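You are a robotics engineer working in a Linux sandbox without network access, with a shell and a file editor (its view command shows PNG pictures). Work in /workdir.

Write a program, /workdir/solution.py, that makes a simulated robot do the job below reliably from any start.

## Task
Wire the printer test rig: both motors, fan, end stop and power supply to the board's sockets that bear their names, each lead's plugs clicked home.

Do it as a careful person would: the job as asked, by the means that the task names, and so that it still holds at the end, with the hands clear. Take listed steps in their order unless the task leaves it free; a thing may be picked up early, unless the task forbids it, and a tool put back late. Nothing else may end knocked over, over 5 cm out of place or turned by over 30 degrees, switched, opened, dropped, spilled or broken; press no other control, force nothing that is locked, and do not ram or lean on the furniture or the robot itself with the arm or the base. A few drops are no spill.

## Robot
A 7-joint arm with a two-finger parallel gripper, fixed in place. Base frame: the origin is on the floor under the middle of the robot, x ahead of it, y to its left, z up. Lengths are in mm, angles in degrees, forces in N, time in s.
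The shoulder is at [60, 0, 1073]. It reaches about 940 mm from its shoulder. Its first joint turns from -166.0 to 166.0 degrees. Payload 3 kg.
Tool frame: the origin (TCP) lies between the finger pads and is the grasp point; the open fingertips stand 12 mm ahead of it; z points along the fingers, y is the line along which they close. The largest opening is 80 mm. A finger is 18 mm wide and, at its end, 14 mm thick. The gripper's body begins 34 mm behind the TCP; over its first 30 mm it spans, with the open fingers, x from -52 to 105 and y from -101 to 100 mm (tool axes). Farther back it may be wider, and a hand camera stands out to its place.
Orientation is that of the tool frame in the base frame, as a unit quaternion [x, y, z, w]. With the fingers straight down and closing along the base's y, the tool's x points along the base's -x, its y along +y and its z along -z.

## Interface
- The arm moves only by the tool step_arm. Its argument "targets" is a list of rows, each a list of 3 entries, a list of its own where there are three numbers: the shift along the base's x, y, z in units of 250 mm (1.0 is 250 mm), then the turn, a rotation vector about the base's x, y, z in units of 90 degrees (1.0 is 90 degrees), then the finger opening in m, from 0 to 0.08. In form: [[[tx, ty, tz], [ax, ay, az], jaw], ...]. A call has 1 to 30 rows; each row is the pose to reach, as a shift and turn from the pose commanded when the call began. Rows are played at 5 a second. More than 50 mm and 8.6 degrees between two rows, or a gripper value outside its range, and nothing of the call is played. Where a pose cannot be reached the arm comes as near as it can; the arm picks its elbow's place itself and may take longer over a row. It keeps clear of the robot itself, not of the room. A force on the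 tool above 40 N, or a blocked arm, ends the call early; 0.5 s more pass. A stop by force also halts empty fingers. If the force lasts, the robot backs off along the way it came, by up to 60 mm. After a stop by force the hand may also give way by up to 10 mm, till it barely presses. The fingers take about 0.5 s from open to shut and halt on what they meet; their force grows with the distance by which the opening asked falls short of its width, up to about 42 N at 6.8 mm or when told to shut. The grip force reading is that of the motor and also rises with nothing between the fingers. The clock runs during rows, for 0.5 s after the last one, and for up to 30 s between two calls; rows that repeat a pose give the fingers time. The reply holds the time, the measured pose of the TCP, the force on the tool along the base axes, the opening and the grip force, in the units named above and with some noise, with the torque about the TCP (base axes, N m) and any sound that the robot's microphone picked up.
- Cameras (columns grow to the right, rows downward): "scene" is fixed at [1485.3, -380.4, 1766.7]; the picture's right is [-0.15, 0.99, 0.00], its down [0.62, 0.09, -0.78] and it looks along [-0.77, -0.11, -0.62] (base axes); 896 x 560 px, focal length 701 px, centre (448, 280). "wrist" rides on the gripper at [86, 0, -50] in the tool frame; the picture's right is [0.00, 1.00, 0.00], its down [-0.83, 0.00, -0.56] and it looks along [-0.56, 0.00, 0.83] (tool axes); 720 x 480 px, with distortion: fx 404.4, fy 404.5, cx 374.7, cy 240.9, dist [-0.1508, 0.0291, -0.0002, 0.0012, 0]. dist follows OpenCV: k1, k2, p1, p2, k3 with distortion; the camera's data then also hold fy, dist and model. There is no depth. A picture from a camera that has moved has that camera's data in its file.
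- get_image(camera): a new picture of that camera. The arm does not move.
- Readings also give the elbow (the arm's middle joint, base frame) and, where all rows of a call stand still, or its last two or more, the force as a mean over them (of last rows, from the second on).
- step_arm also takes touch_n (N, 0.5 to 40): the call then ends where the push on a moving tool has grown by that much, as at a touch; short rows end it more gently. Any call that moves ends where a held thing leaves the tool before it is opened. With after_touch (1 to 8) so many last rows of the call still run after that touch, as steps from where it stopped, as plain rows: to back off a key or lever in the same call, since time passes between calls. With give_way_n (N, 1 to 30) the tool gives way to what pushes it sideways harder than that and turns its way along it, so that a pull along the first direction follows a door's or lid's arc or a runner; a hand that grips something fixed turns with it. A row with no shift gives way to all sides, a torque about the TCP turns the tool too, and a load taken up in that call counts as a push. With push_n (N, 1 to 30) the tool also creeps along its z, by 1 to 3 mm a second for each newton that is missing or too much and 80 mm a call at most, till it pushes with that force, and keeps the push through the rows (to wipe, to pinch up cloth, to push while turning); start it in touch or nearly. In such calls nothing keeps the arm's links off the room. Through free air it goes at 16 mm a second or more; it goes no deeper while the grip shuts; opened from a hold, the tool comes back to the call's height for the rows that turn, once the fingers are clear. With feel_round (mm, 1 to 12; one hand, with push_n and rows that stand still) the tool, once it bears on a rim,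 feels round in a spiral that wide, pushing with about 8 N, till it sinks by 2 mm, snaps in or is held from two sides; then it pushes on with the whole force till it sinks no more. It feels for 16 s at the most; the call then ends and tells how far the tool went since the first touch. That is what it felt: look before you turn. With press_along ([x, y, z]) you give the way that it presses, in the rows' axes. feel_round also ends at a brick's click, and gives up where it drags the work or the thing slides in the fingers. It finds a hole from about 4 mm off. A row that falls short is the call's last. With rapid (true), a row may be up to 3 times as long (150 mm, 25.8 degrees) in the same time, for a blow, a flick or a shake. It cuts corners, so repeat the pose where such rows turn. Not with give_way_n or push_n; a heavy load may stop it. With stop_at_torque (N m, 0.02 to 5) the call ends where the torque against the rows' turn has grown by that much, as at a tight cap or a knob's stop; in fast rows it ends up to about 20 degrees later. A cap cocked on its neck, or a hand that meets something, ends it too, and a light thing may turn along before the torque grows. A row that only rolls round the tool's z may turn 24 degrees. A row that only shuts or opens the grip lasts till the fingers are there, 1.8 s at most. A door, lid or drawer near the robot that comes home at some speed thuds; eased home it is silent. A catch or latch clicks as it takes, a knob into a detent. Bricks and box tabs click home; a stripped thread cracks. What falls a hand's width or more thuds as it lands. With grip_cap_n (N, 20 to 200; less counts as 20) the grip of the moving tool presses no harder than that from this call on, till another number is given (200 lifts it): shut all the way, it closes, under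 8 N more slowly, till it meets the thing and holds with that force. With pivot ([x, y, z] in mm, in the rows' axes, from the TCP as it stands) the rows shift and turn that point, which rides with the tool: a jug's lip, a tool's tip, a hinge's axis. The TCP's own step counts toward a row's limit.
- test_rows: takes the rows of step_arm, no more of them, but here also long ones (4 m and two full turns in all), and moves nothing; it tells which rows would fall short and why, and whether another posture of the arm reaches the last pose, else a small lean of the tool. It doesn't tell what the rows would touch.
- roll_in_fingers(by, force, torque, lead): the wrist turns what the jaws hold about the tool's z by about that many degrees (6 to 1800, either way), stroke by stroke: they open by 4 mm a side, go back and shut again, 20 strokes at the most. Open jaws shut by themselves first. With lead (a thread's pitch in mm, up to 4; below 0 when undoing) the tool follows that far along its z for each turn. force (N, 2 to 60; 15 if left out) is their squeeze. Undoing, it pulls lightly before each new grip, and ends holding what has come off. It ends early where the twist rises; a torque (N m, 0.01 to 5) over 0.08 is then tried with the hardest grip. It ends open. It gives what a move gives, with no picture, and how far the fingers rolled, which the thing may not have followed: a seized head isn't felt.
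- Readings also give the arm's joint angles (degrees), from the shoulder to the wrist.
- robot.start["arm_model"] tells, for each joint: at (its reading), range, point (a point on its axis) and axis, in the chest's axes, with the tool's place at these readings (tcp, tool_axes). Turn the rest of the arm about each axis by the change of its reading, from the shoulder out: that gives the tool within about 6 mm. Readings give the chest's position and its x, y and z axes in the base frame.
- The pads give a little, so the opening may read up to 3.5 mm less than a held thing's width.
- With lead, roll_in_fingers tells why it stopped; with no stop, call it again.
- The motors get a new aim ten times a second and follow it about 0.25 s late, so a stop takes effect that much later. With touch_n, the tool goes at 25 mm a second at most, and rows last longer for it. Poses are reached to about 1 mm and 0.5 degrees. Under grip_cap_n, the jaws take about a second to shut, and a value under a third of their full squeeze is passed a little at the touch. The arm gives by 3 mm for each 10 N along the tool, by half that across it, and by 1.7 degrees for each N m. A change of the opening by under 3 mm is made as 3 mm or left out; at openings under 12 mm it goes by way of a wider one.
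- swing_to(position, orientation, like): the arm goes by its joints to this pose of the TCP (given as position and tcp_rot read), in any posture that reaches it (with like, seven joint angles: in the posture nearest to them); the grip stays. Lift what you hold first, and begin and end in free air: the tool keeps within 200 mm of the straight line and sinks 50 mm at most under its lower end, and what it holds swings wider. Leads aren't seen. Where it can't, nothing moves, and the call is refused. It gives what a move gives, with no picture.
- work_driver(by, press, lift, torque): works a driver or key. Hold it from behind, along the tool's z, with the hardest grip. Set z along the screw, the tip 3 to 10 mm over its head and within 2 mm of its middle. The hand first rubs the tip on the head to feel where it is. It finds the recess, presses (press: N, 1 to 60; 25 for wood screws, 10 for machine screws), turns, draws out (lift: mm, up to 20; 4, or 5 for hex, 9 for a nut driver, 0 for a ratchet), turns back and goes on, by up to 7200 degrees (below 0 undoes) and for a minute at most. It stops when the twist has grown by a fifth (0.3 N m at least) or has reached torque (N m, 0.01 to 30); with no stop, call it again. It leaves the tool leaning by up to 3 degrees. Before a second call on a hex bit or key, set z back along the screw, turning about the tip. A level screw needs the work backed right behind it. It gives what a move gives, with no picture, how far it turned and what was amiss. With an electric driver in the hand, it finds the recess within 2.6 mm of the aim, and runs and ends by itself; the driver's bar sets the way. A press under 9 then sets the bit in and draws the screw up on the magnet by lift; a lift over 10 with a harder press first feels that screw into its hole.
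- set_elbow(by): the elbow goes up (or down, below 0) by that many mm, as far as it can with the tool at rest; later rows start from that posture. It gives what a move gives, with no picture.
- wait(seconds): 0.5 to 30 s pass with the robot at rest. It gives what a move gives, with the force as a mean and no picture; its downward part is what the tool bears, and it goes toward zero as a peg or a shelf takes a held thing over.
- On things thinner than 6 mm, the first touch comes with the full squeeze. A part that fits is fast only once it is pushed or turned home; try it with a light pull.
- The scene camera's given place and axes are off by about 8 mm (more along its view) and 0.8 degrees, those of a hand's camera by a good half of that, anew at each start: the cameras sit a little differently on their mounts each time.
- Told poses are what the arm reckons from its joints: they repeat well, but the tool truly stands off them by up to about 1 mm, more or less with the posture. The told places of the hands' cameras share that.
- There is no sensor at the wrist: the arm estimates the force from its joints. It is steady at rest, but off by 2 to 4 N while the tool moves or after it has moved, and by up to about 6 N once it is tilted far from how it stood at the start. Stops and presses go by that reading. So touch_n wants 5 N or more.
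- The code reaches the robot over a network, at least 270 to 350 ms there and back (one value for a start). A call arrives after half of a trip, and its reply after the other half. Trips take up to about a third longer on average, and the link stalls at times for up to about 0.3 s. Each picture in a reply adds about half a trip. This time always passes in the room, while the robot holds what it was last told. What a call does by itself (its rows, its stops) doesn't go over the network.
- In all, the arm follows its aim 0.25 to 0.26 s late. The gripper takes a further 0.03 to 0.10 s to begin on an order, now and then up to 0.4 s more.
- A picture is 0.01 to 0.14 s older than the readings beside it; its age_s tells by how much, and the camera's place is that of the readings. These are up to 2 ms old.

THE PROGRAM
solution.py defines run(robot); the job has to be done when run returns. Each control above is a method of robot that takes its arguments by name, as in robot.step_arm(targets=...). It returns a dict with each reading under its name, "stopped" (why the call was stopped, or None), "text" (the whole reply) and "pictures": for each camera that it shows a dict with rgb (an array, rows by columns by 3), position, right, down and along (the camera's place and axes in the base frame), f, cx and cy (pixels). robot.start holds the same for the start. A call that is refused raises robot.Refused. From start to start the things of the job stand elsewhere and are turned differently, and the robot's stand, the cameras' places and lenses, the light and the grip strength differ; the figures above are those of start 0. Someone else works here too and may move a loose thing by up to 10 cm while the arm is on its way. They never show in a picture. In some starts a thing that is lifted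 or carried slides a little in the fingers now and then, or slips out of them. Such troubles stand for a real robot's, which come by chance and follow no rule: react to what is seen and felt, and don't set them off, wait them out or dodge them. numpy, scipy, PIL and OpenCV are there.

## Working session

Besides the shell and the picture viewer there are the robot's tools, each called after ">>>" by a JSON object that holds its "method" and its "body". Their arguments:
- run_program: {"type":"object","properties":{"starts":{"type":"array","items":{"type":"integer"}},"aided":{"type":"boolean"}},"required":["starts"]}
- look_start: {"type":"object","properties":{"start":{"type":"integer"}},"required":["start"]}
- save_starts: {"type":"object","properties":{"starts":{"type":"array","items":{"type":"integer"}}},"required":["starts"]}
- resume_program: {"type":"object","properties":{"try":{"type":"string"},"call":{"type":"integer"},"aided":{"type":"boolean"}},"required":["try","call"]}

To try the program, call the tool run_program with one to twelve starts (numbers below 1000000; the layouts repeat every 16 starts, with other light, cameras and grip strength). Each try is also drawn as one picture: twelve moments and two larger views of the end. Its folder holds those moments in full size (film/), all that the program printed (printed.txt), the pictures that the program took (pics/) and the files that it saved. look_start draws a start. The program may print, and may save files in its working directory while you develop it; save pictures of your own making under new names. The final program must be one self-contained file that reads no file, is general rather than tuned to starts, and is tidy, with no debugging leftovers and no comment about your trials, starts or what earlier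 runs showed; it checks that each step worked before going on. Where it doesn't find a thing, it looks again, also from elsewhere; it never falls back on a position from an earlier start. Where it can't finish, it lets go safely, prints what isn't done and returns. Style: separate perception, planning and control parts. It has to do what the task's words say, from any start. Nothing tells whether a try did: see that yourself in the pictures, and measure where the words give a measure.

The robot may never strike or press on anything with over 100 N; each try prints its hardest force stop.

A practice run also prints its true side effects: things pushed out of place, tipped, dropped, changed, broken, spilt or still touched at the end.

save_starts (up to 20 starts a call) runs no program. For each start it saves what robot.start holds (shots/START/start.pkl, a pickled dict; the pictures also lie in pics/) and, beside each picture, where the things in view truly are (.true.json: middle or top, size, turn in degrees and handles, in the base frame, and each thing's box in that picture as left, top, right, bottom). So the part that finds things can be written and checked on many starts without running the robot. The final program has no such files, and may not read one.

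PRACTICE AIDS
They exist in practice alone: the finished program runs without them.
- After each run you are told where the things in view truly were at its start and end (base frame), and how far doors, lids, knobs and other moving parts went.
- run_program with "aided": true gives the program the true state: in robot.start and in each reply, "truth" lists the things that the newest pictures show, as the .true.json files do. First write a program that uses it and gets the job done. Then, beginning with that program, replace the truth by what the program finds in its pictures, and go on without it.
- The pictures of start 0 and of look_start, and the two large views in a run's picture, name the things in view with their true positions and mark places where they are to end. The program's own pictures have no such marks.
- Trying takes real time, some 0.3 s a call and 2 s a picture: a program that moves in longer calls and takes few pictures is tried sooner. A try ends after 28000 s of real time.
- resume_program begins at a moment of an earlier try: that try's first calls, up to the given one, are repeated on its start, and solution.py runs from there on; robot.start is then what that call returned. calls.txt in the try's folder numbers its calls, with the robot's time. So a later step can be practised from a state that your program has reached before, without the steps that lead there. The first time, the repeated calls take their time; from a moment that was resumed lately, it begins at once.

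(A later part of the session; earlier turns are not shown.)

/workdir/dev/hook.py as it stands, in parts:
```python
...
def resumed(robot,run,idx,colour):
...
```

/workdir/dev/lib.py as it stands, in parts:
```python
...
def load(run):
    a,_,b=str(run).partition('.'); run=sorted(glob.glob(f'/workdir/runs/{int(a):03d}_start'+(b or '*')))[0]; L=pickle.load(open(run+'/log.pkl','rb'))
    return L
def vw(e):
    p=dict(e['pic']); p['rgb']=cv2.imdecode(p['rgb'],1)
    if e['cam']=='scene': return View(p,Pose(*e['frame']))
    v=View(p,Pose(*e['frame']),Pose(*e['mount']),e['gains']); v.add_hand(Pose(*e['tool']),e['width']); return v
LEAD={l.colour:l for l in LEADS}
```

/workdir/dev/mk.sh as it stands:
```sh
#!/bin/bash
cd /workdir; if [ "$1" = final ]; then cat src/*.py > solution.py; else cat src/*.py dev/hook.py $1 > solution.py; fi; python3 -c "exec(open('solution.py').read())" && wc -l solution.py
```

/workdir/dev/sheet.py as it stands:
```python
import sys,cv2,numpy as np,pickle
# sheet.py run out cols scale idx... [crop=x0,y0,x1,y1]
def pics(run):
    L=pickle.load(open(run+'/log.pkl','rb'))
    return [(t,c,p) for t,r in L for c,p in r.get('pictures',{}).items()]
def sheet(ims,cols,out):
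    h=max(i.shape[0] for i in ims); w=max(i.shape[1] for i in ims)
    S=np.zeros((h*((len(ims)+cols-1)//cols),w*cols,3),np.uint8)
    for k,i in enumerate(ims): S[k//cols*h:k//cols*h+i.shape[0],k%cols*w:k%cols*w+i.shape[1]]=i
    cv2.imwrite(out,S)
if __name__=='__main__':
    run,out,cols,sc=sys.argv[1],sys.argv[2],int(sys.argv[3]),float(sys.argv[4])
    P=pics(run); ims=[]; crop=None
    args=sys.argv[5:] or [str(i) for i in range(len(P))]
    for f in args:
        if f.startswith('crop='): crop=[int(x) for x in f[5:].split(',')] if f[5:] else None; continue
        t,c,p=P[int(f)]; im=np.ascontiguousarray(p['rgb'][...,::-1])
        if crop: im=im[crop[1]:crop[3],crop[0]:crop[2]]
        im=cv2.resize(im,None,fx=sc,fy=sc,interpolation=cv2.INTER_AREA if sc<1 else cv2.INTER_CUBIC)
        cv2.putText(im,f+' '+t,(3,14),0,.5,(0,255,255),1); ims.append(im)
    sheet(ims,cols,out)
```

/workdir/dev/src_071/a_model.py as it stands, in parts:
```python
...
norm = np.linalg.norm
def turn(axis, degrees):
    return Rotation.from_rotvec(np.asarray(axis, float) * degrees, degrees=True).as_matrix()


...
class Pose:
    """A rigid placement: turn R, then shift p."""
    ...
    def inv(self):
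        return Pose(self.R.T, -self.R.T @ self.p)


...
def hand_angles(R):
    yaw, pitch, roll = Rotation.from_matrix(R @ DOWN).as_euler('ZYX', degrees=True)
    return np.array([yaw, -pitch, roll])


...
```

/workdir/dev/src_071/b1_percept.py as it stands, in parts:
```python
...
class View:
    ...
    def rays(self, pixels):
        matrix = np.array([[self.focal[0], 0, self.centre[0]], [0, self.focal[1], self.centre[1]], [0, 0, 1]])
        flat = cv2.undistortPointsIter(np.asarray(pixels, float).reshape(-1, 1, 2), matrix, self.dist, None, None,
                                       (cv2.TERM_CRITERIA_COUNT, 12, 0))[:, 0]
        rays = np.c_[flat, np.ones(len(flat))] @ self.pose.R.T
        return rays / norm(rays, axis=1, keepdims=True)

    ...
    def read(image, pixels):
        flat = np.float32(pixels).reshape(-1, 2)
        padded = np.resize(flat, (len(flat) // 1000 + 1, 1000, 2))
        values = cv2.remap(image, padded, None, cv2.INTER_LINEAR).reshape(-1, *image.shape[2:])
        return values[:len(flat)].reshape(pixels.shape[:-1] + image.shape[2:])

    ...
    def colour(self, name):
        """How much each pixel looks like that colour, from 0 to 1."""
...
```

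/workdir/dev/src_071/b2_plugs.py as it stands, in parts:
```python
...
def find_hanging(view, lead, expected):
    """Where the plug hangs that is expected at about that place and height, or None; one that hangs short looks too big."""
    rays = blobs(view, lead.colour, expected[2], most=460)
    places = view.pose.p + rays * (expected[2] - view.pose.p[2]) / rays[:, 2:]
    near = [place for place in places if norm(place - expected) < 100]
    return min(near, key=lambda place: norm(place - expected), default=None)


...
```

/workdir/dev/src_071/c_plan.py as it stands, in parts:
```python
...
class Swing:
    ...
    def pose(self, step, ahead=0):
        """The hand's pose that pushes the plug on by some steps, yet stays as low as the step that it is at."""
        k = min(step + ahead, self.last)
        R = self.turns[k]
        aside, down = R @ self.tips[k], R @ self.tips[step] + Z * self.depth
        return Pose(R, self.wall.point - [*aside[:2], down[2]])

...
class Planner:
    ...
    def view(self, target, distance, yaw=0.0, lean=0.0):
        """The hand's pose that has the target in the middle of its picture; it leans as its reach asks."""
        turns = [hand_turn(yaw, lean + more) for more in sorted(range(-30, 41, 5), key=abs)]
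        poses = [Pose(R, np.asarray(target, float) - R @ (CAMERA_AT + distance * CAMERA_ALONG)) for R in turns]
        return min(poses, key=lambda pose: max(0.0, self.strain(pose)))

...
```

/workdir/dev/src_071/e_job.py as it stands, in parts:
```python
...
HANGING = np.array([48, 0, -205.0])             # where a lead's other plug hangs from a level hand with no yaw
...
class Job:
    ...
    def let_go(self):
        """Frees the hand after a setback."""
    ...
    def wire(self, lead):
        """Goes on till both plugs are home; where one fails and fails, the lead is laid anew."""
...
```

```bash
cd /workdir; ls dev | tr '\n' ' '; echo; ls runs | wc -l; ls runs/*/log.pkl | wc -l; grep -l "does not hang free" runs/*/printed.txt | while read f; do echo $f $(grep -c "does not hang free" $f); done; df -h /workdir | tail -1; cat dev/sh.py; ls dev/h*.py
```

```text
b3_old.py ba.py ba4.pkl base.py cal.pkl cal.py e1.py e2.py e3.py e4.py e5.py e6.py ed.py final_072.py first.pkl geo.py held.pkl held2.pkl heldres.pkl heldset.py hook.py lib.py m1.py m2.py m3.py m4.py m5.py m6.py mk.sh pics.py pr.sh sb.sh sc.py sh.py sheet.py shoulders.pkl src_027 src_030 src_033 src_036 src_043 src_048 src_049 src_051 src_052 src_054 src_056 src_065 src_071 t1.py t10.py t11.py t12.py t13.py t14.py t15.py t16.py t17.py t2.py t20.py t21.py t22.py t23.py t24.py t25.py t26.py t27.py t28.py t29.py t3.py t30.py t31.py t32.py t33.py t34.py t35.py t36.py t37.py t38.py t39.py t4.py t40.py t41.py t5.py t50.py t51.py t52.py t53.py t54.py t55.py t56.py t57.py t58.py t59.py t6.py t60.py t61.py t62.py t63.py t64.py t65.py t66.py t67.py t68.py t7.py t8.py t9.py x1.py x10.py x11.py x12.py x13.py x14.py x15.py x16.py x17.py x18.py x19.py x2.py x3.py x4.py x5.py x6.py x7.py x8.py x9.py 
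191
175
runs/053_start128/printed.txt 1
runs/067_start400/printed.txt 3
runs/067_start403/printed.txt 1
runs/070_start403/printed.txt 1
runs/072_start1002/printed.txt 2
runs/072_start1006/printed.txt 6
runs/072_start1008/printed.txt 2
/dev/vda        252G   21G   61G  26% /
# sh.py run cols scale idx...   (h = all held overlays, p = all plug overlays)
from lib import *
L=load(sys.argv[1]); cols=int(sys.argv[2]); sc=float(sys.argv[3]); ims=[]
for a in sys.argv[4:]:
    if a=='h':
        for i,e in enumerate(L):
            if 'held' in e: c,ex,p,d,s=e['held']; ims.append(overlay(vw(e),LEAD[c],Pose(*e['tool'])@Pose(*p),25,int(300*sc),f'{i} {s:.2f} {stand_angle(Pose(*p)):.0f}'))
    elif a=='p':
        for i,e in enumerate(L):
            for c,p,s in e.get('plugs',[]): ims.append(overlay(vw(L[i-1]),LEAD[c],Pose(*p),40,int(300*sc),f'{i} {s:.2f}'))
    else:
        e=L[int(a)]; v=vw(e); im=bgr(v)
        if e['cam']=='scene':
            c=v.project(np.array([30,0,30.])).astype(int); im=cv2.resize(cv2.getRectSubPix(im,(360,240),(float(c[0]),float(c[1]))),(720,480),interpolation=cv2.INTER_CUBIC)
        im=cv2.resize(im,None,fx=sc,fy=sc,interpolation=cv2.INTER_AREA if sc<1 else cv2.INTER_CUBIC); cv2.putText(im,f"{a} {e['step']}",(3,14),0,.5,(0,255,255)); ims.append(im)
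sheet(ims,cols,'/workdir/v/a.png')
dev/heldset.py
dev/hook.py
```

```bash
cd /workdir/dev; cat lib.py; cat > t70.py <<'EOF'
from lib import *
import glob,re
rows=[]
for f in sorted(glob.glob('/workdir/runs/0[4-7]*/printed.txt')):
    d=f.split('/')[-2]
    txt=open(f).read()
    ids=[int(m) for m in re.findall(r'#(\d+) hanging',txt)]
    if not ids: continue
    try: L=pickle.load(open(f'/workdir/runs/{d}/log.pkl','rb'))
    except Exception: continue
    for i in ids:
        e=L[i]; 
        prev=[x for x in L[:i] if 'held' in x]
        if not prev: continue
        col=prev[-1]['held'][0]
        v=vw(e); tool=Pose(*e['tool'])
        exp=tool.p+turn(Z,hand_angles(tool.R)[0])@HANGING
        F=Pose(*e['frame'])
        tr=[F.inv(np.array(t['centre'])) for t in (e['truth'] or []) if t['name'].endswith('plug') and t['name'].startswith(col)]
        tr=[t for t in tr if norm(t-tool.p)>30]
        rows.append((d,i,col,e,exp,tr))
pickle.dump(rows,open('hang.pkl','wb')); print(len(rows), sum(bool(r[5]) for r in rows))
EOF
python3 t70.py
```

```text
import sys,os,glob,json,pickle,time
sys.path.insert(0,'/workdir/dev')
DBG={}
for _f in sorted(glob.glob('/workdir/src/*.py')): exec(compile(open(_f).read(),_f,'exec'))
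from sheet import sheet,pics
np.set_printoptions(precision=2,suppress=True,linewidth=200)
def bgr(v): return np.ascontiguousarray(np.clip(v.rgb,0,255).astype(np.uint8)[...,::-1])
def overlay(v,lead,pose,half=30,size=200,txt=''):
    m=PlugModel(lead); c=v.project(pose(PLUG_MIDDLE)); h=half*v.scale(pose(PLUG_MIDDLE)); k=size/(2*h)
    M=np.array([[k,0,size/2-k*c[0]],[0,k,size/2-k*c[1]]]); im=cv2.warpAffine(bgr(v),M,(size,size),flags=cv2.INTER_CUBIC)
    for b in (PLUG_BODY,nose_box(lead)):
        q=v.project(pose(corners(b)))@M[:,:2].T+M[:,2]
        for i in range(8):
            for j in (1,2,4):
                if not i&j: cv2.line(im,tuple(np.int32(q[i]*16)),tuple(np.int32(q[i|j]*16)),(255,255,0),1,cv2.LINE_AA,4)
    cv2.putText(im,txt,(2,12),0,.4,(0,255,255)); return im
def load(run):
    a,_,b=str(run).partition('.'); run=sorted(glob.glob(f'/workdir/runs/{int(a):03d}_start'+(b or '*')))[0]; L=pickle.load(open(run+'/log.pkl','rb'))
    return L
def vw(e):
    p=dict(e['pic']); p['rgb']=cv2.imdecode(p['rgb'],1)
    if e['cam']=='scene': return View(p,Pose(*e['frame']))
    v=View(p,Pose(*e['frame']),Pose(*e['mount']),e['gains']); v.add_hand(Pose(*e['tool']),e['width']); return v
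LEAD={l.colour:l for l in LEADS}
931 930
```

```bash
cd /workdir/dev; cat > t71.py <<'EOF'
from lib import *
rows=pickle.load(open('hang.pkl','rb'))
out=[]
def areas(view,colour,height):
    ahead = view.pose.R[:, 2]
    scale = view.scale(view.pose.p + ahead * (view.pose.p[2] - height) / max(0.4, -ahead[2]))
    disc = cv2.getStructuringElement(cv2.MORPH_ELLIPSE, (int(3.3 * scale) * 2 + 1,) * 2)
    mask = cv2.morphologyEx(np.uint8(view.colour(colour) * view.free > 0.5), cv2.MORPH_CLOSE, np.ones((3, 3), np.uint8))
    count, labels = cv2.connectedComponents(cv2.morphologyEx(mask, cv2.MORPH_OPEN, disc))
    r=[]
    for label in range(1, count):
        pixels = np.argwhere(labels == label)[:, ::-1]
        ray=view.rays([pixels.mean(0)])[0]
        place=view.pose.p+ray*(height-view.pose.p[2])/ray[2]
        r.append((len(pixels)/scale**2,place,len(pixels)/view.scale(place)**2))
    return r
for k,(d,i,col,e,exp,tr) in enumerate(rows):
    v=vw(e)
    A=[(a,p,a2) for a,p,a2 in areas(v,col,exp[2]) if a>50 and norm(p-exp)<100]
    A.sort(key=lambda x:norm(x[1]-exp))
    t=min(tr,key=lambda t:norm(t-exp)) if tr else None
    out.append((k,d,i,col,None if t is None else t-exp,[(round(a),round(a2),(p-exp)[:2].round()) for a,p,a2 in A],find_hanging(v,LEAD[col],exp),hand_angles(Pose(*e['tool']).R)))
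pickle.dump(out,open('hang2.pkl','wb'))
for o in out:
    if o[6] is None or o[4] is None or o[4][2]>25: print(o[0],o[1],o[2],o[3],None if o[4] is None else o[4].round(),o[5],o[6] is not None,o[7].round())
EOF
time python3 t71.py
```

```text
5 040_start15 66 blue [-11.  -8.  26.] [(356, 313, array([ 3., -8.]))] True [ 0. -0. -0.]
7 040_start15 84 white [-9. -1. 30.] [(388, 347, array([ 7., -1.])), (268, 198, array([-42.,  62.]))] True [-0. -0. -0.]
28 040_start22 61 blue [-10. -15.  28.] [(329, 288, array([  6., -17.]))] True [-0. -0.  0.]
63 043_start17 36 red [-14.  25.  10.] [(772, 396, array([-2., 26.])), (977, 566, array([24., 78.]))] False [ 1. 15. -5.]
66 043_start17 76 blue [-14.  -2.  25.] [(539, 336, array([ 2., -3.]))] False [ 1. 11. -4.]
81 043_start19 60 blue [-17.  -6.  36.] [(529, 386, array([ 6., -7.]))] False [ 0.  7. -4.]
95 043_start25 51 red [ 1. -1. 48.] [(523, 513, array([32., -2.]))] False [-0.  0.  0.]
98 043_start25 89 blue [-10.  -5.  28.] [(383, 340, array([ 5., -6.]))] True [ 0. -0.  0.]
106 043_start27 68 blue [-16. -35.  26.] [(340, 290, array([ -2., -38.]))] True [-0. -0.  0.]
107 043_start27 74 blue [-18. -20.  25.] [(360, 306, array([ -4., -21.])), (141, 146, array([ 52., -17.])), (57, 69, array([95., -9.]))] True [-0.  0. -0.]
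116 043_start28 84 white [-5.  1. 30.] [(429, 382, array([9., 4.])), (279, 202, array([-42.,  61.]))] True [ 0. -0. -0.]
137 043_start32 29 red [-35.  39.  11.] [] False [18. 16.  3.]
138 043_start32 36 red [-20.   2. 183.] [] False [-0. -0.  0.]
139 043_start32 54 red [-26.  13. 189.] [] False [-0.  0.  0.]
140 043_start32 69 red None [] False [-1.  4.  1.]
152 047_start33 63 yellow [-46. -42.  20.] [(540, 294, array([-44., -43.]))] False [-1.  8.  2.]
154 047_start33 80 blue [-11.  -2.  22.] [(542, 339, array([ 4., -3.]))] False [ 1. 12. -4.]
177 047_start38 102 blue [-18. -37.  43.] [(365, 325, array([ -1., -43.]))] True [ 1. -0.  0.]
183 047_start41 69 blue [-7. -4. 29.] [(342, 305, array([ 7., -2.]))] True [1. 0. 0.]
197 047_start45 70 blue [  2.  26. -13.] [(704, 255, array([-3., 22.]))] False [18. 24.  4.]
201 047_start45 96 white [-20.  52.  -7.] [(705, 316, array([ 45., -16.])), (1128, 358, array([-31.,  39.]))] False [17. 24.  4.]
203 047_start45 104 white [-34.  33.  32.] [(685, 547, array([-20.,  36.])), (280, 203, array([-42.,  60.]))] True [0. 0. 0.]
208 047_start46 60 yellow [-29. -23.  12.] [(738, 276, array([-21., -24.])), (556, 313, array([ 47., -49.]))] False [-1. 18.  9.]
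220 047_start47 80 white [-6.  1. 29.] [(400, 354, array([7., 1.])), (273, 196, array([-43.,  62.]))] True [-0. -0. -0.]
224 047_start48 29 red [-28.  26.   9.] [(625, 314, array([-25.,  29.]))] False [18. 16.  2.]
225 047_start48 36 red [-23.   4. 185.] [(615, 618, array([32., 79.])), (87, 59, array([-64.,  76.]))] True [ 0. -0. -0.]
226 047_start48 45 red [-19.   2. 187.] [] False [1. 4. 1.]
237 048_start49 64 red [-27. -21.  10.] [(855, 297, array([-23., -22.])), (643, 306, array([ 26., -31.]))] False [-1. 19.  5.]
239 048_start49 98 yellow [ 33. -24. -28.] [(616, 263, array([ 28., -38.]))] False [ 92.   8. -27.]
243 048_start49 122 blue [-7. -3. 19.] [(515, 316, array([ 5., -4.]))] False [ 1. 11. -4.]
310 048_start61 42 red [  5. -10.  57.] [(545, 561, array([ 46., -15.])), (644, 634, array([35., 79.]))] False [-0.  0. -0.]
311 048_start61 48 red [ -3. -15.  51.] [(679, 672, array([ 35., -19.]))] False [-0.  0. -0.]
312 048_start61 60 red [-8. 16. 34.] [(494, 449, array([12., 18.])), (674, 665, array([36., 79.]))] False [-0.  0. -0.]
313 048_start61 67 red [-18.  -8.  41.] [(529, 467, array([ 5., -9.]))] False [ 0.  0. -0.]
322 048_start62 45 yellow [-27. -24.  11.] [(722, 273, array([-21., -25.])), (645, 374, array([ 53., -56.]))] False [-2. 18.  9.]
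329 048_start64 27 red [-30.  43.  12.] [] False [18. 16.  3.]
330 048_start64 34 red [-21.   2. 182.] [] False [-0. -0.  0.]
335 048_start64 127 green [-36. -28.  57.] [(1095, 775, array([-11., -39.])), (398, 372, array([ 49., -16.])), (729, 765, array([76., 48.]))] True [0. 4. 1.]
336 048_start64 142 green [-14. -25.  57.] [(857, 748, array([ 14., -34.])), (594, 704, array([ 94., -32.]))] False [ 0.  0. -0.]
337 048_start64 157 green [-67.  26.  27.] [(1070, 695, array([-52.,  49.]))] False [ 0.  0. -0.]
343 049_start65 45 yellow [-22. -20.  16.] [(525, 302, array([-15., -21.]))] False [-1. 11.  4.]
345 049_start65 60 blue [-22. -11.  32.] [(527, 325, array([ -2., -13.]))] False [ 1. 11. -4.]
406 050_start81 66 yellow [ -4.   6. -10.] [] False [17. 40.  2.]
425 050_start87 67 yellow [  5. -12. -28.] [(495, 266, array([-10., -14.]))] False [18. 12.  0.]
434 050_start90 75 yellow [  7. -12. -10.] [] False [16. 39.  9.]
442 051_start112 67 yellow [ -6. -24. -18.] [(521, 111, array([-17., -20.]))] False [17. 27.  5.]
451 051_start82 75 yellow [ -9.   3. -28.] [(538, 250, array([-18.,   5.]))] False [18. 16.  2.]
461 051_start83 72 yellow [  3. -25. -24.] [(781, 250, array([-28., -27.]))] False [19. 20. -1.]
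502 051_start91 69 yellow [  9.  -9. -23.] [(699, 268, array([ -5., -12.]))] False [18. 20.  3.]
509 052_start128 51 red [-61.  11.  16.] [(612, 298, array([-56.,  14.]))] False [18. 12.  2.]
510 052_start128 58 red [-22.   2. 185.] [] False [ 0. -0.  0.]
511 052_start128 85 red [-21.  20. 205.] [] False [ 0. -0. -0.]
512 052_start128 112 red [-48.  12. 165.] [] False [ 0. -0. -0.]
513 052_start128 127 red [-20. -26.  55.] [(607, 556, array([ 10., -35.])), (614, 632, array([42., 80.]))] False [-0.  0. -0.]
514 052_start128 144 red [-25. -36.  78.] [(765, 754, array([ 29., -63.]))] False [ 0. -0. -0.]
515 052_start128 159 red [-30. -29.  80.] [(492, 469, array([ 19., -42.])), (52, 50, array([ 24., -64.])), (151, 160, array([ 50., -73.])), (617, 636, array([43., 81.]))] True [-1. -0. -0.]
520 052_start128 209 blue [-38. -32.  50.] [(618, 511, array([-16., -40.]))] False [ 0.  0. -0.]
521 052_start128 227 blue [-41. -21.  47.] [(619, 501, array([-22., -24.]))] False [ 0. -0.  0.]
522 052_start128 245 blue [-34. -26.  46.] [(629, 525, array([-14., -32.]))] False [ 0.  0. -0.]
523 052_start128 251 blue [-37. -41.  49.] [(626, 522, array([-16., -52.]))] False [ 0. -0. -0.]
524 052_start128 269 blue [19.  1. 43.] [(287, 305, array([50., 31.]))] True [-0.  0. -0.]
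531 052_start129 86 yellow [ -6.  10. -11.] [] False [17. 36.  2.]
547 052_start131 56 blue [-36.  18.  57.] [] False [ 1. 14. -8.]
548 052_start131 62 blue [-65.  19.  78.] [(750, 574, array([-33.,  25.]))] False [ 0.  0. -0.]
581 052_start135 44 blue [-24. -32.  57.] [(507, 454, array([  7., -38.]))] False [-0.  0.  0.]
588 053_start128 9 red [ 2. -5. 20.] [(502, 463, array([12., -3.]))] False [12. -0. -0.]
589 053_start128 15 red [-14.   2.  16.] [(498, 432, array([-11.,  -3.]))] False [-45.   0.   0.]
612 054_start138 88 yellow [-19. -11. -15.] [] False [12. 31.  9.]
620 054_start139 72 yellow [-18.   9. -28.] [(587, 266, array([-29.,   8.]))] False [14. 15.  4.]
628 056_start140 68 yellow [-28. -36. -25.] [(546, 250, array([-44., -31.]))] False [14. 11.  4.]
637 056_start141 78 yellow [ 18. -35. -21.] [(520, 259, array([  3., -42.]))] False [14. 15.  4.]
645 056_start142 52 red [-10.  27.  13.] [(478, 294, array([-2., 28.]))] False [-1. 11.  4.]
646 056_start142 69 yellow [ 20.  10. -10.] [] False [11. 39. 11.]
649 056_start142 92 yellow [-1. 11. 10.] [(486, 311, array([ 4., 10.]))] False [-0. 11.  5.]
664 056_start144 156 red [-5.  2. 67.] [(576, 573, array([39.,  3.])), (651, 639, array([36., 74.])), (95, 63, array([-58.,  72.]))] True [-0. -0.  0.]
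665 056_start144 166 yellow [  8. -16. -23.] [(707, 269, array([ -7., -18.]))] False [14. 20.  5.]
669 056_start144 218 red [-20.  -7.  54.] [(591, 528, array([11., -9.]))] False [-0. -0. -0.]
670 056_start144 227 red [-21.  -3.  33.] [(486, 408, array([-5., -4.])), (632, 622, array([35., 73.])), (50, 33, array([-60.,  72.]))] True [ 0. -0.  0.]
674 056_start147 35 blue [ 10. -28.   9.] [] False [-17.  38. -15.]
680 056_start147 89 yellow [  8. -20. -25.] [(529, 245, array([-20., -18.]))] False [14. 16.  0.]
702 065_start145 67 yellow [12. 31. -7.] [] False [13. 36.  5.]
710 065_start300 66 yellow [ -3. -13. -27.] [(482, 269, array([-16., -16.]))] False [14. 12.  4.]
719 065_start305 66 yellow [ -0.   5. -12.] [] False [13. 36.  5.]
745 065_start348 71 yellow [ -1. -20. -28.] [(497, 271, array([-15., -22.]))] False [14. 11.  4.]
752 065_start348 108 white [-34. -59. 112.] [(205, 211, array([-12.,  47.])), (289, 291, array([-46.,  41.])), (108, 102, array([-64.,  25.])), (753, 648, array([-69.,   0.])), (412, 439, array([-71.,  56.]))] True [90.  0.  0.]
753 065_start348 111 white [-42.  27. 124.] [(1342, 1359, array([42., 58.])), (306, 216, array([-48.,  58.]))] True [1. 0. 0.]
775 067_start400 49 red [-59.  19.  17.] [(629, 293, array([-51.,  23.]))] False [14. 12.  3.]
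776 067_start400 56 red [-20.   4. 185.] [] False [0. 0. 0.]
777 067_start400 57 red [-17.  -4. 189.] [] False [14. 12.  3.]
778 067_start400 63 red [-14.  12.  48.] [(605, 603, array([-15.,  44.]))] False [90. -0.  0.]
779 067_start400 65 red [-5. 10. 74.] [(814, 814, array([45., 13.]))] False [0. 0. 0.]
780 067_start400 66 red [-8.  8. 78.] [(1097, 876, array([54., 26.]))] False [14. 12.  3.]
781 067_start400 79 red [18. -9. 41.] [(623, 556, array([23., 12.]))] False [90. -0.  0.]
782 067_start400 82 red [-26.  17.  71.] [(771, 718, array([-36., -26.]))] False [-90.   0.   0.]
783 067_start400 106 green [-0. -2. 84.] [(863, 924, array([64., -5.])), (78, 86, array([75., 38.]))] True [ 0. -0.  0.]
784 067_start400 121 green [-8. -5. 83.] [(1018, 983, array([ 54., -11.]))] False [0. 3. 1.]
785 067_start400 122 green [-5. -4. 89.] [(2082, 1211, array([86., 17.]))] False [13. 23.  8.]
786 067_start400 128 green [-25. -46.  43.] [(525, 394, array([-27., -31.])), (585, 599, array([-23.,  50.]))] False [90. -0.  0.]
787 067_start400 130 green [-24.  15.  32.] [(722, 542, array([-7., 18.])), (194, 191, array([ 60., -12.]))] True [0. 4. 1.]
788 067_start400 148 yellow [  7. -14. -19.] [(869, 272, array([ -4., -16.]))] False [13. 23.  6.]
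796 067_start401 68 yellow [10. 31. -7.] [] False [13. 32.  4.]
813 067_start403 75 yellow [  2. -38. -24.] [(598, 249, array([-16., -37.]))] False [15. 16. -0.]
817 067_start403 126 yellow [-27.  14.  57.] [(151, 122, array([-12.,  -0.])), (312, 267, array([ 3., 22.]))] True [-0.  0.  0.]
818 067_start403 132 yellow [ 1. 34. 54.] [(586, 582, array([40., 35.]))] False [ 0. -0.  0.]
819 067_start403 133 yellow [-3. 24. 59.] [(703, 608, array([43., 37.]))] False [15.  8. -0.]
853 070_start403 7 yellow [-34. -13.  30.] [(407, 351, array([-38.,   4.]))] True [90. -0.  0.]
854 070_start403 10 yellow [31. 20. 61.] [(719, 660, array([ 34., -16.]))] False [-90.  -0.   4.]
855 070_start403 11 yellow [-25.  19.  62.] [(125, 98, array([26., 13.])), (704, 539, array([13., 38.]))] True [14.  8.  0.]
857 070_start403 20 yellow [-29.  14.  47.] [(425, 375, array([-36., -12.]))] True [-90.  -0.   4.]
858 070_start403 32 yellow [-73.  -4.  63.] [(59, 48, array([-7., 11.])), (3368, 3013, array([ 14., -40.]))] True [0. 0. 0.]
888 071_start411 67 yellow [ 18.   3. -25.] [(521, 271, array([ 3., -1.]))] False [14. 16.  4.]
896 071_start412 67 yellow [-24. -14. -30.] [(495, 239, array([-41., -12.]))] False [13. 11.  4.]
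898 071_start412 77 white [-35.   0.  28.] [(482, 373, array([-25.,  -6.])), (296, 209, array([-47.,  60.])), (735, 820, array([76., 24.]))] True [ 0. -0.  0.]
902 071_start413 14 green [-21. -32.  -4.] [(611, 277, array([-24., -18.]))] False [14. 15.  5.]
908 071_start413 81 yellow [ 11. -43. -20.] [(545, 258, array([ -4., -48.]))] False [14. 16.  4.]
920 071_start414 95 yellow [-44.  35.  28.] [] False [12. 35.  9.]
927 071_start415 68 yellow [  3. -22. -27.] [(484, 260, array([-11., -22.]))] False [14. 12.  2.]
929 071_start415 77 white [-24. -11.  30.] [(419, 339, array([-12., -11.])), (280, 196, array([-46.,  61.])), (749, 882, array([90., 18.]))] True [ 0. -0.  0.]
real	1m14.841s
user	1m10.662s
sys	0m2.148s
```

```bash
cd /workdir; echo "MAXSET=5" > dev/x20.py; dev/mk.sh dev/x20.py; cat dev/sb.sh; cat dev/pr.sh
```

```text
2179 solution.py
#!/bin/bash
# sb.sh RUN : setbacks and stops of all starts
for d in /workdir/runs/$(printf %03d $1)_start*; do echo "== $(basename $d) stand_ups $(grep -c stand_up $d/printed.txt) inserts $(grep -c '] insert' $d/printed.txt) t $(tail -1 $d/calls.log | awk '{for(i=1;i<=NF;i++) if($i ~ /^[0-9]+\.[0-9]$/){print $i; exit}}')"
awk '/^\[[0-9]+\|/{step=$0} /lead:|^Not|^All|^Stop|^The|Error|Enough$|stopped|SHORT|pop|thud|state|REFUSED|crossing|rides/{if(step!=last){print step; last=step} print "    " $0}' $d/printed.txt | sed -E 's/ +/ /g; s/\[ /[/g; s/ \]/]/g; s/stopped in row ([0-9]+): (.{25}).*/STOP\1 \2/' | cut -c1-120 | head -${2:-30}; done
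#!/bin/bash
# pr.sh RUN START from to [pattern to drop]
f=$(ls -d /workdir/runs/$(printf %03d $1)_start$2)/printed.txt
awk -v a=${3:-0} -v b=${4:-99999} '/^\[[0-9]+\|/{split(substr($1,2),x,"|"); n=x[1]+0} n>=a&&n<=b' $f | grep -v -E "${5:-walls|mouth|took|probes|^  File|^    [a-z~ ]*[a-z~^]}" | sed -E 's/ +/ /g; s/\[ /[/g; s/ \]/]/g; s/stopped in row ([0-9]+): (.{25}).*/STOP\1 \2/' | cut -c1-130
```

>>> {"method": "run_program", "body": {"starts": [1006], "aided": true}}

```text
start 1006: the program ran to its end; ended at 1034 s after 551 calls; force stops 0; side effects: none; picture: runs/073_start1006/film.png
truly, at the start (base frame, mm): green motor lead middle [780.0, 416.0, 883.0]; green plug middle [710.0, 448.0, 885.0], turned -96.0 degrees; green plug middle [705.0, 400.0, 885.0], turned -96.0 degrees; red fan lead middle [815.0, 330.0, 883.0]; red plug middle [743.0, 357.0, 885.0], turned -92.0 degrees; red plug middle [742.0, 309.0, 885.0], turned -92.0 degrees; yellow power lead middle [750.0, -186.0, 883.0]; yellow plug middle [680.0, -153.0, 885.0], turned -97.0 degrees; yellow plug middle [674.0, -201.0, 885.0], turned -97.0 degrees; white switch lead middle [885.0, -230.0, 883.0]; white plug middle [814.0, -205.0, 885.0], turned -90.0 degrees; white plug middle [810.0, -252.0, 885.0], turned -92.0 degrees; blue motor lead middle [770.0, -316.0, 883.0]; blue plug middle [697.0, -339.0, 885.0], turned -54.0 degrees; blue plug middle [725.0, -378.0, 885.0], turned -54.0 degrees
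truly, at the end (base frame, mm): green motor lead middle [782.0, 94.0, 946.0]; green plug middle [796.0, 57.0, 950.0], turned -90.0 degrees; green plug middle [713.0, 128.0, 915.0], turned -91.0 degrees; red fan lead middle [765.0, 59.0, 955.0]; red plug middle [775.0, -9.0, 914.0], turned -90.0 degrees; red plug middle [713.0, 95.0, 915.0], turned -91.0 degrees; yellow power lead middle [707.0, 188.0, 974.0]; yellow plug middle [712.0, 161.0, 915.0], turned -90.0 degrees; yellow plug middle [732.0, 228.0, 940.0], turned 90.0 degrees; white switch lead middle [730.0, 27.0, 934.0]; white plug middle [714.0, 62.0, 915.0], turned -91.0 degrees; white plug middle [712.0, -34.0, 914.0], turned 90.0 degrees; blue motor lead middle [759.0, 78.0, 961.0]; blue plug middle [796.0, 137.0, 950.0], turned -90.0 degrees; blue plug middle [713.0, 28.0, 915.0], turned 90.0 degrees; frame corner screw middle [920.0, -28.0, 902.0], turned to 0.0 degrees (shut 0.0, open 1440.0)
truly, parts that move: frame corner screw turns from 0 (shut) to 1440 (open) degrees: 0 at the start, 0 to 0 on the way, 0 at the end
                                                                                                                                                                                                                                                                                                                                                                                                                                                                                                                                                                                                                                                                                                                                                                                                                                                                                                                                                                                                                                                                                                                                                                                                                                                                                                                                        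                                                                                                                                                                                                                                                                                                                                                                                                                                                                                                                                                                                                                                                                                                                                                                                                                                                                                                                                                                                                                                                                                                                                                                                                                                                          .
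```

```bash
cd /workdir; dev/sb.sh 73 30; dev/pr.sh 73 1006 0 120; sed -n 30,70p runs/073_start1006/calls.log | cut -c1-230
```

```text
== 073_start1006 stand_ups 10 inserts 10 t 1033.7
[210|398] pick red board FAN
 fan lead: the plug is not in the hand
[543|1026] check yellow 
 All ten plugs have clicked home.
[0|0] find_rig green 
 rig [713.5 93.6 879.7] -0.18 mount [-0.4 3.1 8.6] [0.18, 0.14, -0.11] [0.95, 1.0, 1.07]
[10|15] pick green board Y MOTOR
 #7 plug [-2.8 353.5 4.4] dir 173 dip 0 roll 4 sc 0.95 err [1.4 -0.9 -1.2] 1
 #7 plug [-8.3 305.5 4.9] dir 174 dip 0 roll 2 sc 0.94 err [0.7 -0.8 -0.8] 1
 grasp [-6.5 -0. 0.] [0.2 353.1 13.] open 29 w 16.0 cost 2.9 others 82
 grasp [-6.4 -0. 0.] [-5.3 305.2 13.] open 29 w 16.0 cost 1.6 others 195
 #9 held [4.1 7.4] 91 sc 0.61 w 15 exp [3. 7.9] 89 true [4.7 6.7] [91, 89]
[23|38] stand_up green board Y MOTOR
 wall ([63.0, -94.0, 24.0], 42, 6.0, 18)
 #10 hanging [-2.7 -1.1 0.]
 swing 0/7/9/29 0/11/13/29 5/9/11/18 10/5/6/16 13/4/5/18 16/4/4/18 18/1/3/18
 #11 held [-4.3 10.1] 8 sc 0.81@8 0.57@92 w 15 exp [-2.1 9.5] 19 true [-6.3 9.7] [41, 9]
 #12 hanging [46.5 -2.2 -0.]
[42|86] insert green board Y MOTOR
 #13 held [-4.3 10.2] 14 sc 0.75 w 15 exp [-4.3 10.1] 8 true [-4.8 10.2] [12, 4]
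 push 6.4/6 5.8/10 4.6/11 4.3/12 4.0/13 0.7/9 0.7/10 True grip 28.8
[59|114] pick green Y MOTOR
 #16 plug [89.2 133.8 47.] dir 99 dip 2 roll 9 sc 0.93 err [1.1 -1.4 -0.7] 3
 grasp [-81.2 -0. 0.] [89.7 130.8 54.] open 31 w 16.0 cost 2.0 others 148
 #18 held [3.5 7.] 87 sc 0.66 w 15 exp [2.6 6.8] 87 true [4.1 6.2] [87, 93]
[72|138] stand_up green Y MOTOR
 wall ([83.0, -28.0, 60.0], 42, 5.4, 17)
 swing 0/7/8/29 0/10/13/29 5/8/9/19 11/3/5/16 14/3/3/16 16/4/6/16 16/4/6/16 16/4/6/16 17/3/6/17
 #19 held [-3.9 9.1] 20 sc 0.66@20 0.30@87 w 15 exp [-1.7 8.6] 23 true [-6. 9.2] [37, 21]
[87|166] insert green Y MOTOR
 #20 held [-4. 9.] 21 sc 0.75 w 15 exp [-3.9 9.1] 20 true [-4.5 8.9] [20, 18]
 push 5.9/6 5.3/9 5.3/11 5.4/12 5.3/13 3.5/12 3.4/14 -0.2/9 -0.2/10 True grip 29.2
[107|205] pick blue X MOTOR
 #23 none; truth [array([-14.8, -432.3, 5.6]), array([13.4, -471.3, 5.6])]
 #26 plug [13.6 -472.3 5.4] dir -145 dip -2 roll 17 sc 0.93 err [0.2 -1.1 -0.3] 2
 #26 plug [-14.4 -433.5 5.2] dir -145 dip -3 roll 17 sc 0.92 err [0.4 -1.2 -0.5] 3
 grasp [35.3 -0. 0.] [16. -470.6 13.] open 34 w 16.0 cost 3.8 others 452
 grasp [35.2 -0. 0.] [-11.9 -431.8 13.] open 34 w 16.0 cost 4.1 others 627
 #28 held [3.4 6.6] 91 sc 0.64 w 15 exp [3.3 6.8] 91 true [2.7 6.2] [91, 89]
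43 insert green board Y MOTOR 87.5 1  [-5.6 33.9 64.5] [-0.2  8.1  0.3] F [-1.   1.7 -0.1] 15.1 29.4 [ -7.  25.  19. 108. -14.  41.  21.] | 
44 insert green board Y MOTOR 88.9 3  [-5.6 34.  64.5] [-0.2  8.1  0.3] F [-1.   1.7 -0.1] 15.1 28.8 [ -7.  25.  19. 108. -14.  41.  21.] | 
46 insert green board Y MOTOR 92.8 9  [-6.8 34.5 50.9] [ 0.1 14.5  0. ] F [-3.3  0.7  7.3] 15.1 29.4 [ -5.  24.  17. 113. -18.  31.  25.] | 
47 insert green board Y MOTOR 95.0 7  [-4.  34.2 51.5] [ 0.1 14.9  0. ] F [-2.6  0.3  7.4] 15.1 29.4 [ -5.  24.  17. 113. -19.  30.  25.] | 
48 insert green board Y MOTOR 97.5 8  [-8.  34.4 50.4] [ 0.1 14.8  0.1] F [-1.2  1.3  5.2] 15.1 29.0 [ -5.  24.  17. 114. -18.  30.  25.] | 
49 insert green board Y MOTOR 99.7 7  [-8.  34.2 50.3] [ 0.1 14.7  0.1] F [-2.5  1.6  6.1] 15.1 29.3 [ -5.  24.  17. 113. -18.  30.  25.] | 
50 insert green board Y MOTOR 101.3 4  [-7.8 34.3 49.7] [ 0.1 14.8  0.1] F [-3.6  1.3  9.7] 15.1 28.4 [ -5.  24.  17. 113. -18.  30.  25.] | 
51 insert green board Y MOTOR 102.9 4  [-7.9 34.2 48.5] [ 0.1 14.8  0.1] F [-4.4  0.6 10.5] 15.1 29.1 [ -5.  24.  17. 114. -19.  30.  25.] | 
52 insert green board Y MOTOR 104.3 3  [-7.9 34.2 48.2] [ 0.1 14.8  0.1] F [-5.   0.4 12.1] 15.1 29.0 [ -5.  24.  17. 114. -19.  30.  25.] | 
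53 insert green board Y MOTOR 105.8 3  [-7.9 34.3 47.9] [ 0.1 14.8  0.1] F [-5.4  0.4 13.1] 15.1 28.7 [ -5.  24.  17. 114. -19.  30.  25.] | 
54 insert green board Y MOTOR 107.4 4  [-6.1 34.3 45. ] [ 0.1 10.7  0.1] F [-3.9 -0.5  8.8] 15.1 28.7 [ -5.  26.  18. 110. -16.  36.  23.] | heard: snap
55 insert green board Y MOTOR 108.6 2  [-6.1 34.3 45. ] [ 0.1 10.8  0.1] F [-4.5 -0.7 10.2] 15.1 28.8 [ -5.  26.  18. 110. -16.  36.  23.] | 
56 insert green board Y MOTOR 109.6 1  [-6.  34.3 45. ] [ 0.1 10.6  0.1] F [-0.6  0.4  0.1] 15.1 28.9 [ -6.  26.  18. 110. -16.  36.  22.] | 
57 insert green board Y MOTOR 111.0 2  [-6.  34.4 45. ] [ 0.1 10.6  0.1] F [-0.5  0.6 -0.2] 19.0 0.1 [ -5.  26.  18. 110. -16.  36.  22.] | 
58 insert green board Y MOTOR 112.4 3  [-10.8  34.6  69.7] [ 0.1 10.6  0.1] F [-1.3  1.3 -0.4] 19.0 0.2 [ -6.  23.  19. 111. -15.  38.  22.] | 
59 insert green board Y MOTOR 114.1 4  [-10.4  34.6 159.8] [ 0.  10.6  0.2] F [-1.   1.4  0.5] 19.0 0.0 [ -7.  16.  20. 106. -10.  49.  18.] | 
60 pick green Y MOTOR 116.3 7  [ 45.   66.4 206.2] [ 0.2  0.1 -0.2] F [-1.   0.8  0. ] 80.1 0.1 [ -2.  33.  22.  71. -13.  78.  19.] | 
62 pick green Y MOTOR 118.0 2  [ 45.7 140.5 206.7] [-0.   0.2 -0.2] F [-1.6  0.3 -0.2] 80.1 0.0 [  5.  39.  22.  62. -14.  82.  25.] | 
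64 pick green Y MOTOR 119.8 2  [ 45.4 215.7 206.6] [-0.4  7.2  3.4] F [-0.9  0.2  0. ] 80.1 0.0 [ 10.  39.  23.  64. -15.  72.  31.] | 
66 pick green Y MOTOR 130.6 16  [ 89.2 132.7  98.1] [-81.5   0.    0.2] F [-1.4  1.3 -0.7] 49.9 0.1 [ 12.  51.   9.  55.  -7.  74. 101.] | 
68 pick green Y MOTOR 133.2 2  [ 89.1 132.7  73.7] [-81.4   0.4   0.1] F [-1.   1.2  0.2] 30.9 0.0 [ 12.  52.   8.  57.  -7.  72. 102.] | 
69 pick green Y MOTOR 135.4 7 8 [ 89.2 131.4  53.9] [-81.4   0.4  -0.1] F [-1.7  1.  -0.3] 30.9 0.0 [ 12.  53.   8.  58.  -7.  70. 102.] | 
70 pick green Y MOTOR 136.8 2  [ 89.2 131.4  54. ] [-81.4   0.4   0.1] F [-1.6  1.  -0.3] 15.1 28.5 [ 12.  53.   8.  58.  -7.  70. 102.] | 
71 pick green Y MOTOR 138.0 2  [ 89.3 131.5  83.7] [-81.4   0.4  -0.1] F [-0.9  1.5 -0.4] 15.1 28.9 [ 12.  51.   8.  56.  -7.  73. 101.] | 
73 stand_up green Y MOTOR 141.3 2  [ 89.3 132.  125. ] [-81.4  -0.5   4.1] F [-0.5  0.5 -0.1] 15.1 29.1 [ 12.  46.   8.  61.  -7.  69. 101.] | 
74 stand_up green Y MOTOR 147.0 24  [  3.3 -11.  192.4] [82.9  0.2 -0.1] F [-0.6  0.7 -0.7] 15.1 29.0 [-22.  24.  35.  91. -14.  70. -67.] | 
75 stand_up green Y MOTOR 150.5 13  [ 82.6 -13.3  91.9] [90.2 42.  -0.3] F [ 0.9 -1.3  0.2] 15.1 29.1 [-36.  54.  50.  77.   4.  62. -93.] | 
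76 stand_up green Y MOTOR 152.1 4 8 [ 83.1 -13.7  72.2] [90.2 41.9 -0.2] F [ 0.3 -2.5  0.2] 15.1 29.0 [-36.  56.  49.  77.   4.  61. -94.] | 
77 stand_up green Y MOTOR 153.8 4  [ 82.4 -15.7  72.5] [90.6 42.4 -0.3] F [2.4 8.  0.1] 15.1 29.0 [-36.  56.  50.  77.   4.  61. -94.] | 
78 stand_up green Y MOTOR 155.2 3  [ 82.1 -17.1  73.1] [90.7 42.7 -0.1] F [ 2.1 12.6  2.6] 15.1 29.1 [-36.  56.  50.  77.   4.  62. -94.] | 
79 stand_up green Y MOTOR 156.4 2  [ 82.4 -22.1  73.8] [90.5 42.6 -0.2] F [-1.5  8.7  4.8] 15.6 18.9 [-36.  56.  49.  77.   4.  62. -94.] | 
80 stand_up green Y MOTOR 158.1 2  [ 82.7 -28.5  75.9] [90.3 38.1 -0.2] F [1.6 4.5 1.8] 15.6 16.5 [-35.  54.  48.  77.   2.  62. -93.] | 
81 stand_up green Y MOTOR 159.3 2  [ 82.3 -30.9  77.7] [90.1 32.1 -0.1] F [-0.1  2.7 -0.5] 15.6 16.2 [-33.  51.  45.  77.  -2.  62. -90.] | 
82 stand_up green Y MOTOR 160.5 2  [ 82.9 -32.6  77.9] [90.4 29.4 -0.1] F [0.1 6.  0.4] 15.6 16.1 [-31.  51.  44.  77.  -3.  62. -89.] | 
83 stand_up green Y MOTOR 161.8 2  [ 82.9 -33.1  77.8] [90.4 29.3 -0. ] F [0.1 5.6 0.3] 15.6 16.2 [-32.  51.  44.  77.  -3.  62. -89.] | 
84 stand_up green Y MOTOR 163.0 2  [ 82.9 -33.1  77.9] [90.4 29.3 -0. ] F [-0.   5.7  0.3] 15.6 15.9 [-32.  51.  44.  77.  -3.  62. -89.] | 
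85 stand_up green Y MOTOR 164.2 2  [ 83.  -34.1  77.8] [90.4 29.3 -0. ] F [-0.4  5.6  0. ] 15.6 16.6 [-32.  51.  44.  77.  -3.  62. -89.] | 
86 stand_up green Y MOTOR 165.6 3  [ 83.3 -28.7  97.6] [89.9 29.3 -0.1] F [-0.5 -1.1 -0.4] 15.3 29.0 [-31.  49.  44.  76.  -3.  64. -88.] | 
88 insert green Y MOTOR 168.8 1  [ 83.1 -28.8 124.7] [89.9 29.3 -0.1] F [ 0.4 -1.2  0.3] 15.3 28.9 [-31.  48.  45.  75.  -2.  66. -87.] | 
89 insert green Y MOTOR 174.8 26  [ 75.8 -37.4  96.6] [ 0.3 19.5  0.1] F [-1.3  1.9  0. ] 15.3 28.0 [-14.  30.  21.  98. -20.  35.  17.] | 
90 insert green Y MOTOR 176.2 3  [ 76.6 -36.6  97.1] [ 0.3 19.5 -0. ] F [-1.5  2.7 -0.1] 15.3 29.1 [-14.  31.  21.  98. -20.  35.  17.] | 
```

```bash
cd /workdir; cat > dev/x20.py <<'EOF'
MAXSET=5
def _run(robot):
    job=resumed(robot,'073_start1006',11,'green'); arm=job.arm
    job.lanes[job.lead]=329.5; job.tangles[job.lead]=1
    job.let_go()
    job.wire(job.lead)
EOF
dev/mk.sh dev/x20.py
```

```text
2184 solution.py
```

>>> {"method": "resume_program", "body": {"try": "072_start1006", "call": 41, "aided": true}}

```text
start 1006: the program ran to its end; ended at 405 s after 171 calls; force stops 0; side effects: rig red lead a is still touched; picture: runs/074_start1006/film.png
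truly, at the start (base frame, mm): green motor lead middle [780.0, 416.0, 883.0]; green plug middle [710.0, 448.0, 885.0], turned -96.0 degrees; green plug middle [705.0, 400.0, 885.0], turned -96.0 degrees; red fan lead middle [815.0, 330.0, 883.0]; red plug middle [743.0, 357.0, 885.0], turned -92.0 degrees; red plug middle [742.0, 309.0, 885.0], turned -92.0 degrees; yellow power lead middle [750.0, -186.0, 883.0]; yellow plug middle [680.0, -153.0, 885.0], turned -97.0 degrees; yellow plug middle [674.0, -201.0, 885.0], turned -97.0 degrees; white switch lead middle [885.0, -230.0, 883.0]; white plug middle [814.0, -205.0, 885.0], turned -90.0 degrees; white plug middle [810.0, -252.0, 885.0], turned -92.0 degrees; blue motor lead middle [770.0, -316.0, 883.0]; blue plug middle [697.0, -339.0, 885.0], turned -54.0 degrees; blue plug middle [725.0, -378.0, 885.0], turned -54.0 degrees
truly, at the end (base frame, mm): green motor lead middle [682.0, 409.0, 889.0]; green plug middle [753.0, 384.0, 885.0], turned 91.0 degrees; green plug middle [690.0, 423.0, 885.0], turned 98.0 degrees; red fan lead middle [816.0, 330.0, 883.0]; red plug middle [744.0, 355.0, 885.0], turned -91.0 degrees; red plug middle [742.0, 309.0, 885.0], turned -92.0 degrees; yellow power lead middle [750.0, -186.0, 883.0]; yellow plug middle [680.0, -153.0, 885.0], turned -97.0 degrees; yellow plug middle [674.0, -201.0, 885.0], turned -97.0 degrees; white switch lead middle [885.0, -230.0, 883.0]; white plug middle [814.0, -205.0, 885.0], turned -90.0 degrees; white plug middle [810.0, -252.0, 885.0], turned -92.0 degrees; blue motor lead middle [770.0, -316.0, 883.0]; blue plug middle [697.0, -339.0, 885.0], turned -54.0 degrees; blue plug middle [725.0, -378.0, 885.0], turned -54.0 degrees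; wire brush middle [940.0, 340.0, 900.0], turned -87.0 degrees
truly, parts that move: frame corner screw turns from 0 (shut) to 1440 (open) degrees: 0 at the start, 0 to 0 on the way, 0 at the end
                                                                                                                                                                                                                                                                                                                                                                                                                                                                                                                                                                                                                                                                                                                                                                                                                                                                                                                                                                                                                                                                                                                                                                                                                                                                                                                                                                                                                                                                                                                                                                                                                                                                                                                                                                                                                                                                                                                                                                                                                                                                                                                                                                                                                                                                                         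                                                                                                                                                                                                                                                                                                         .
```

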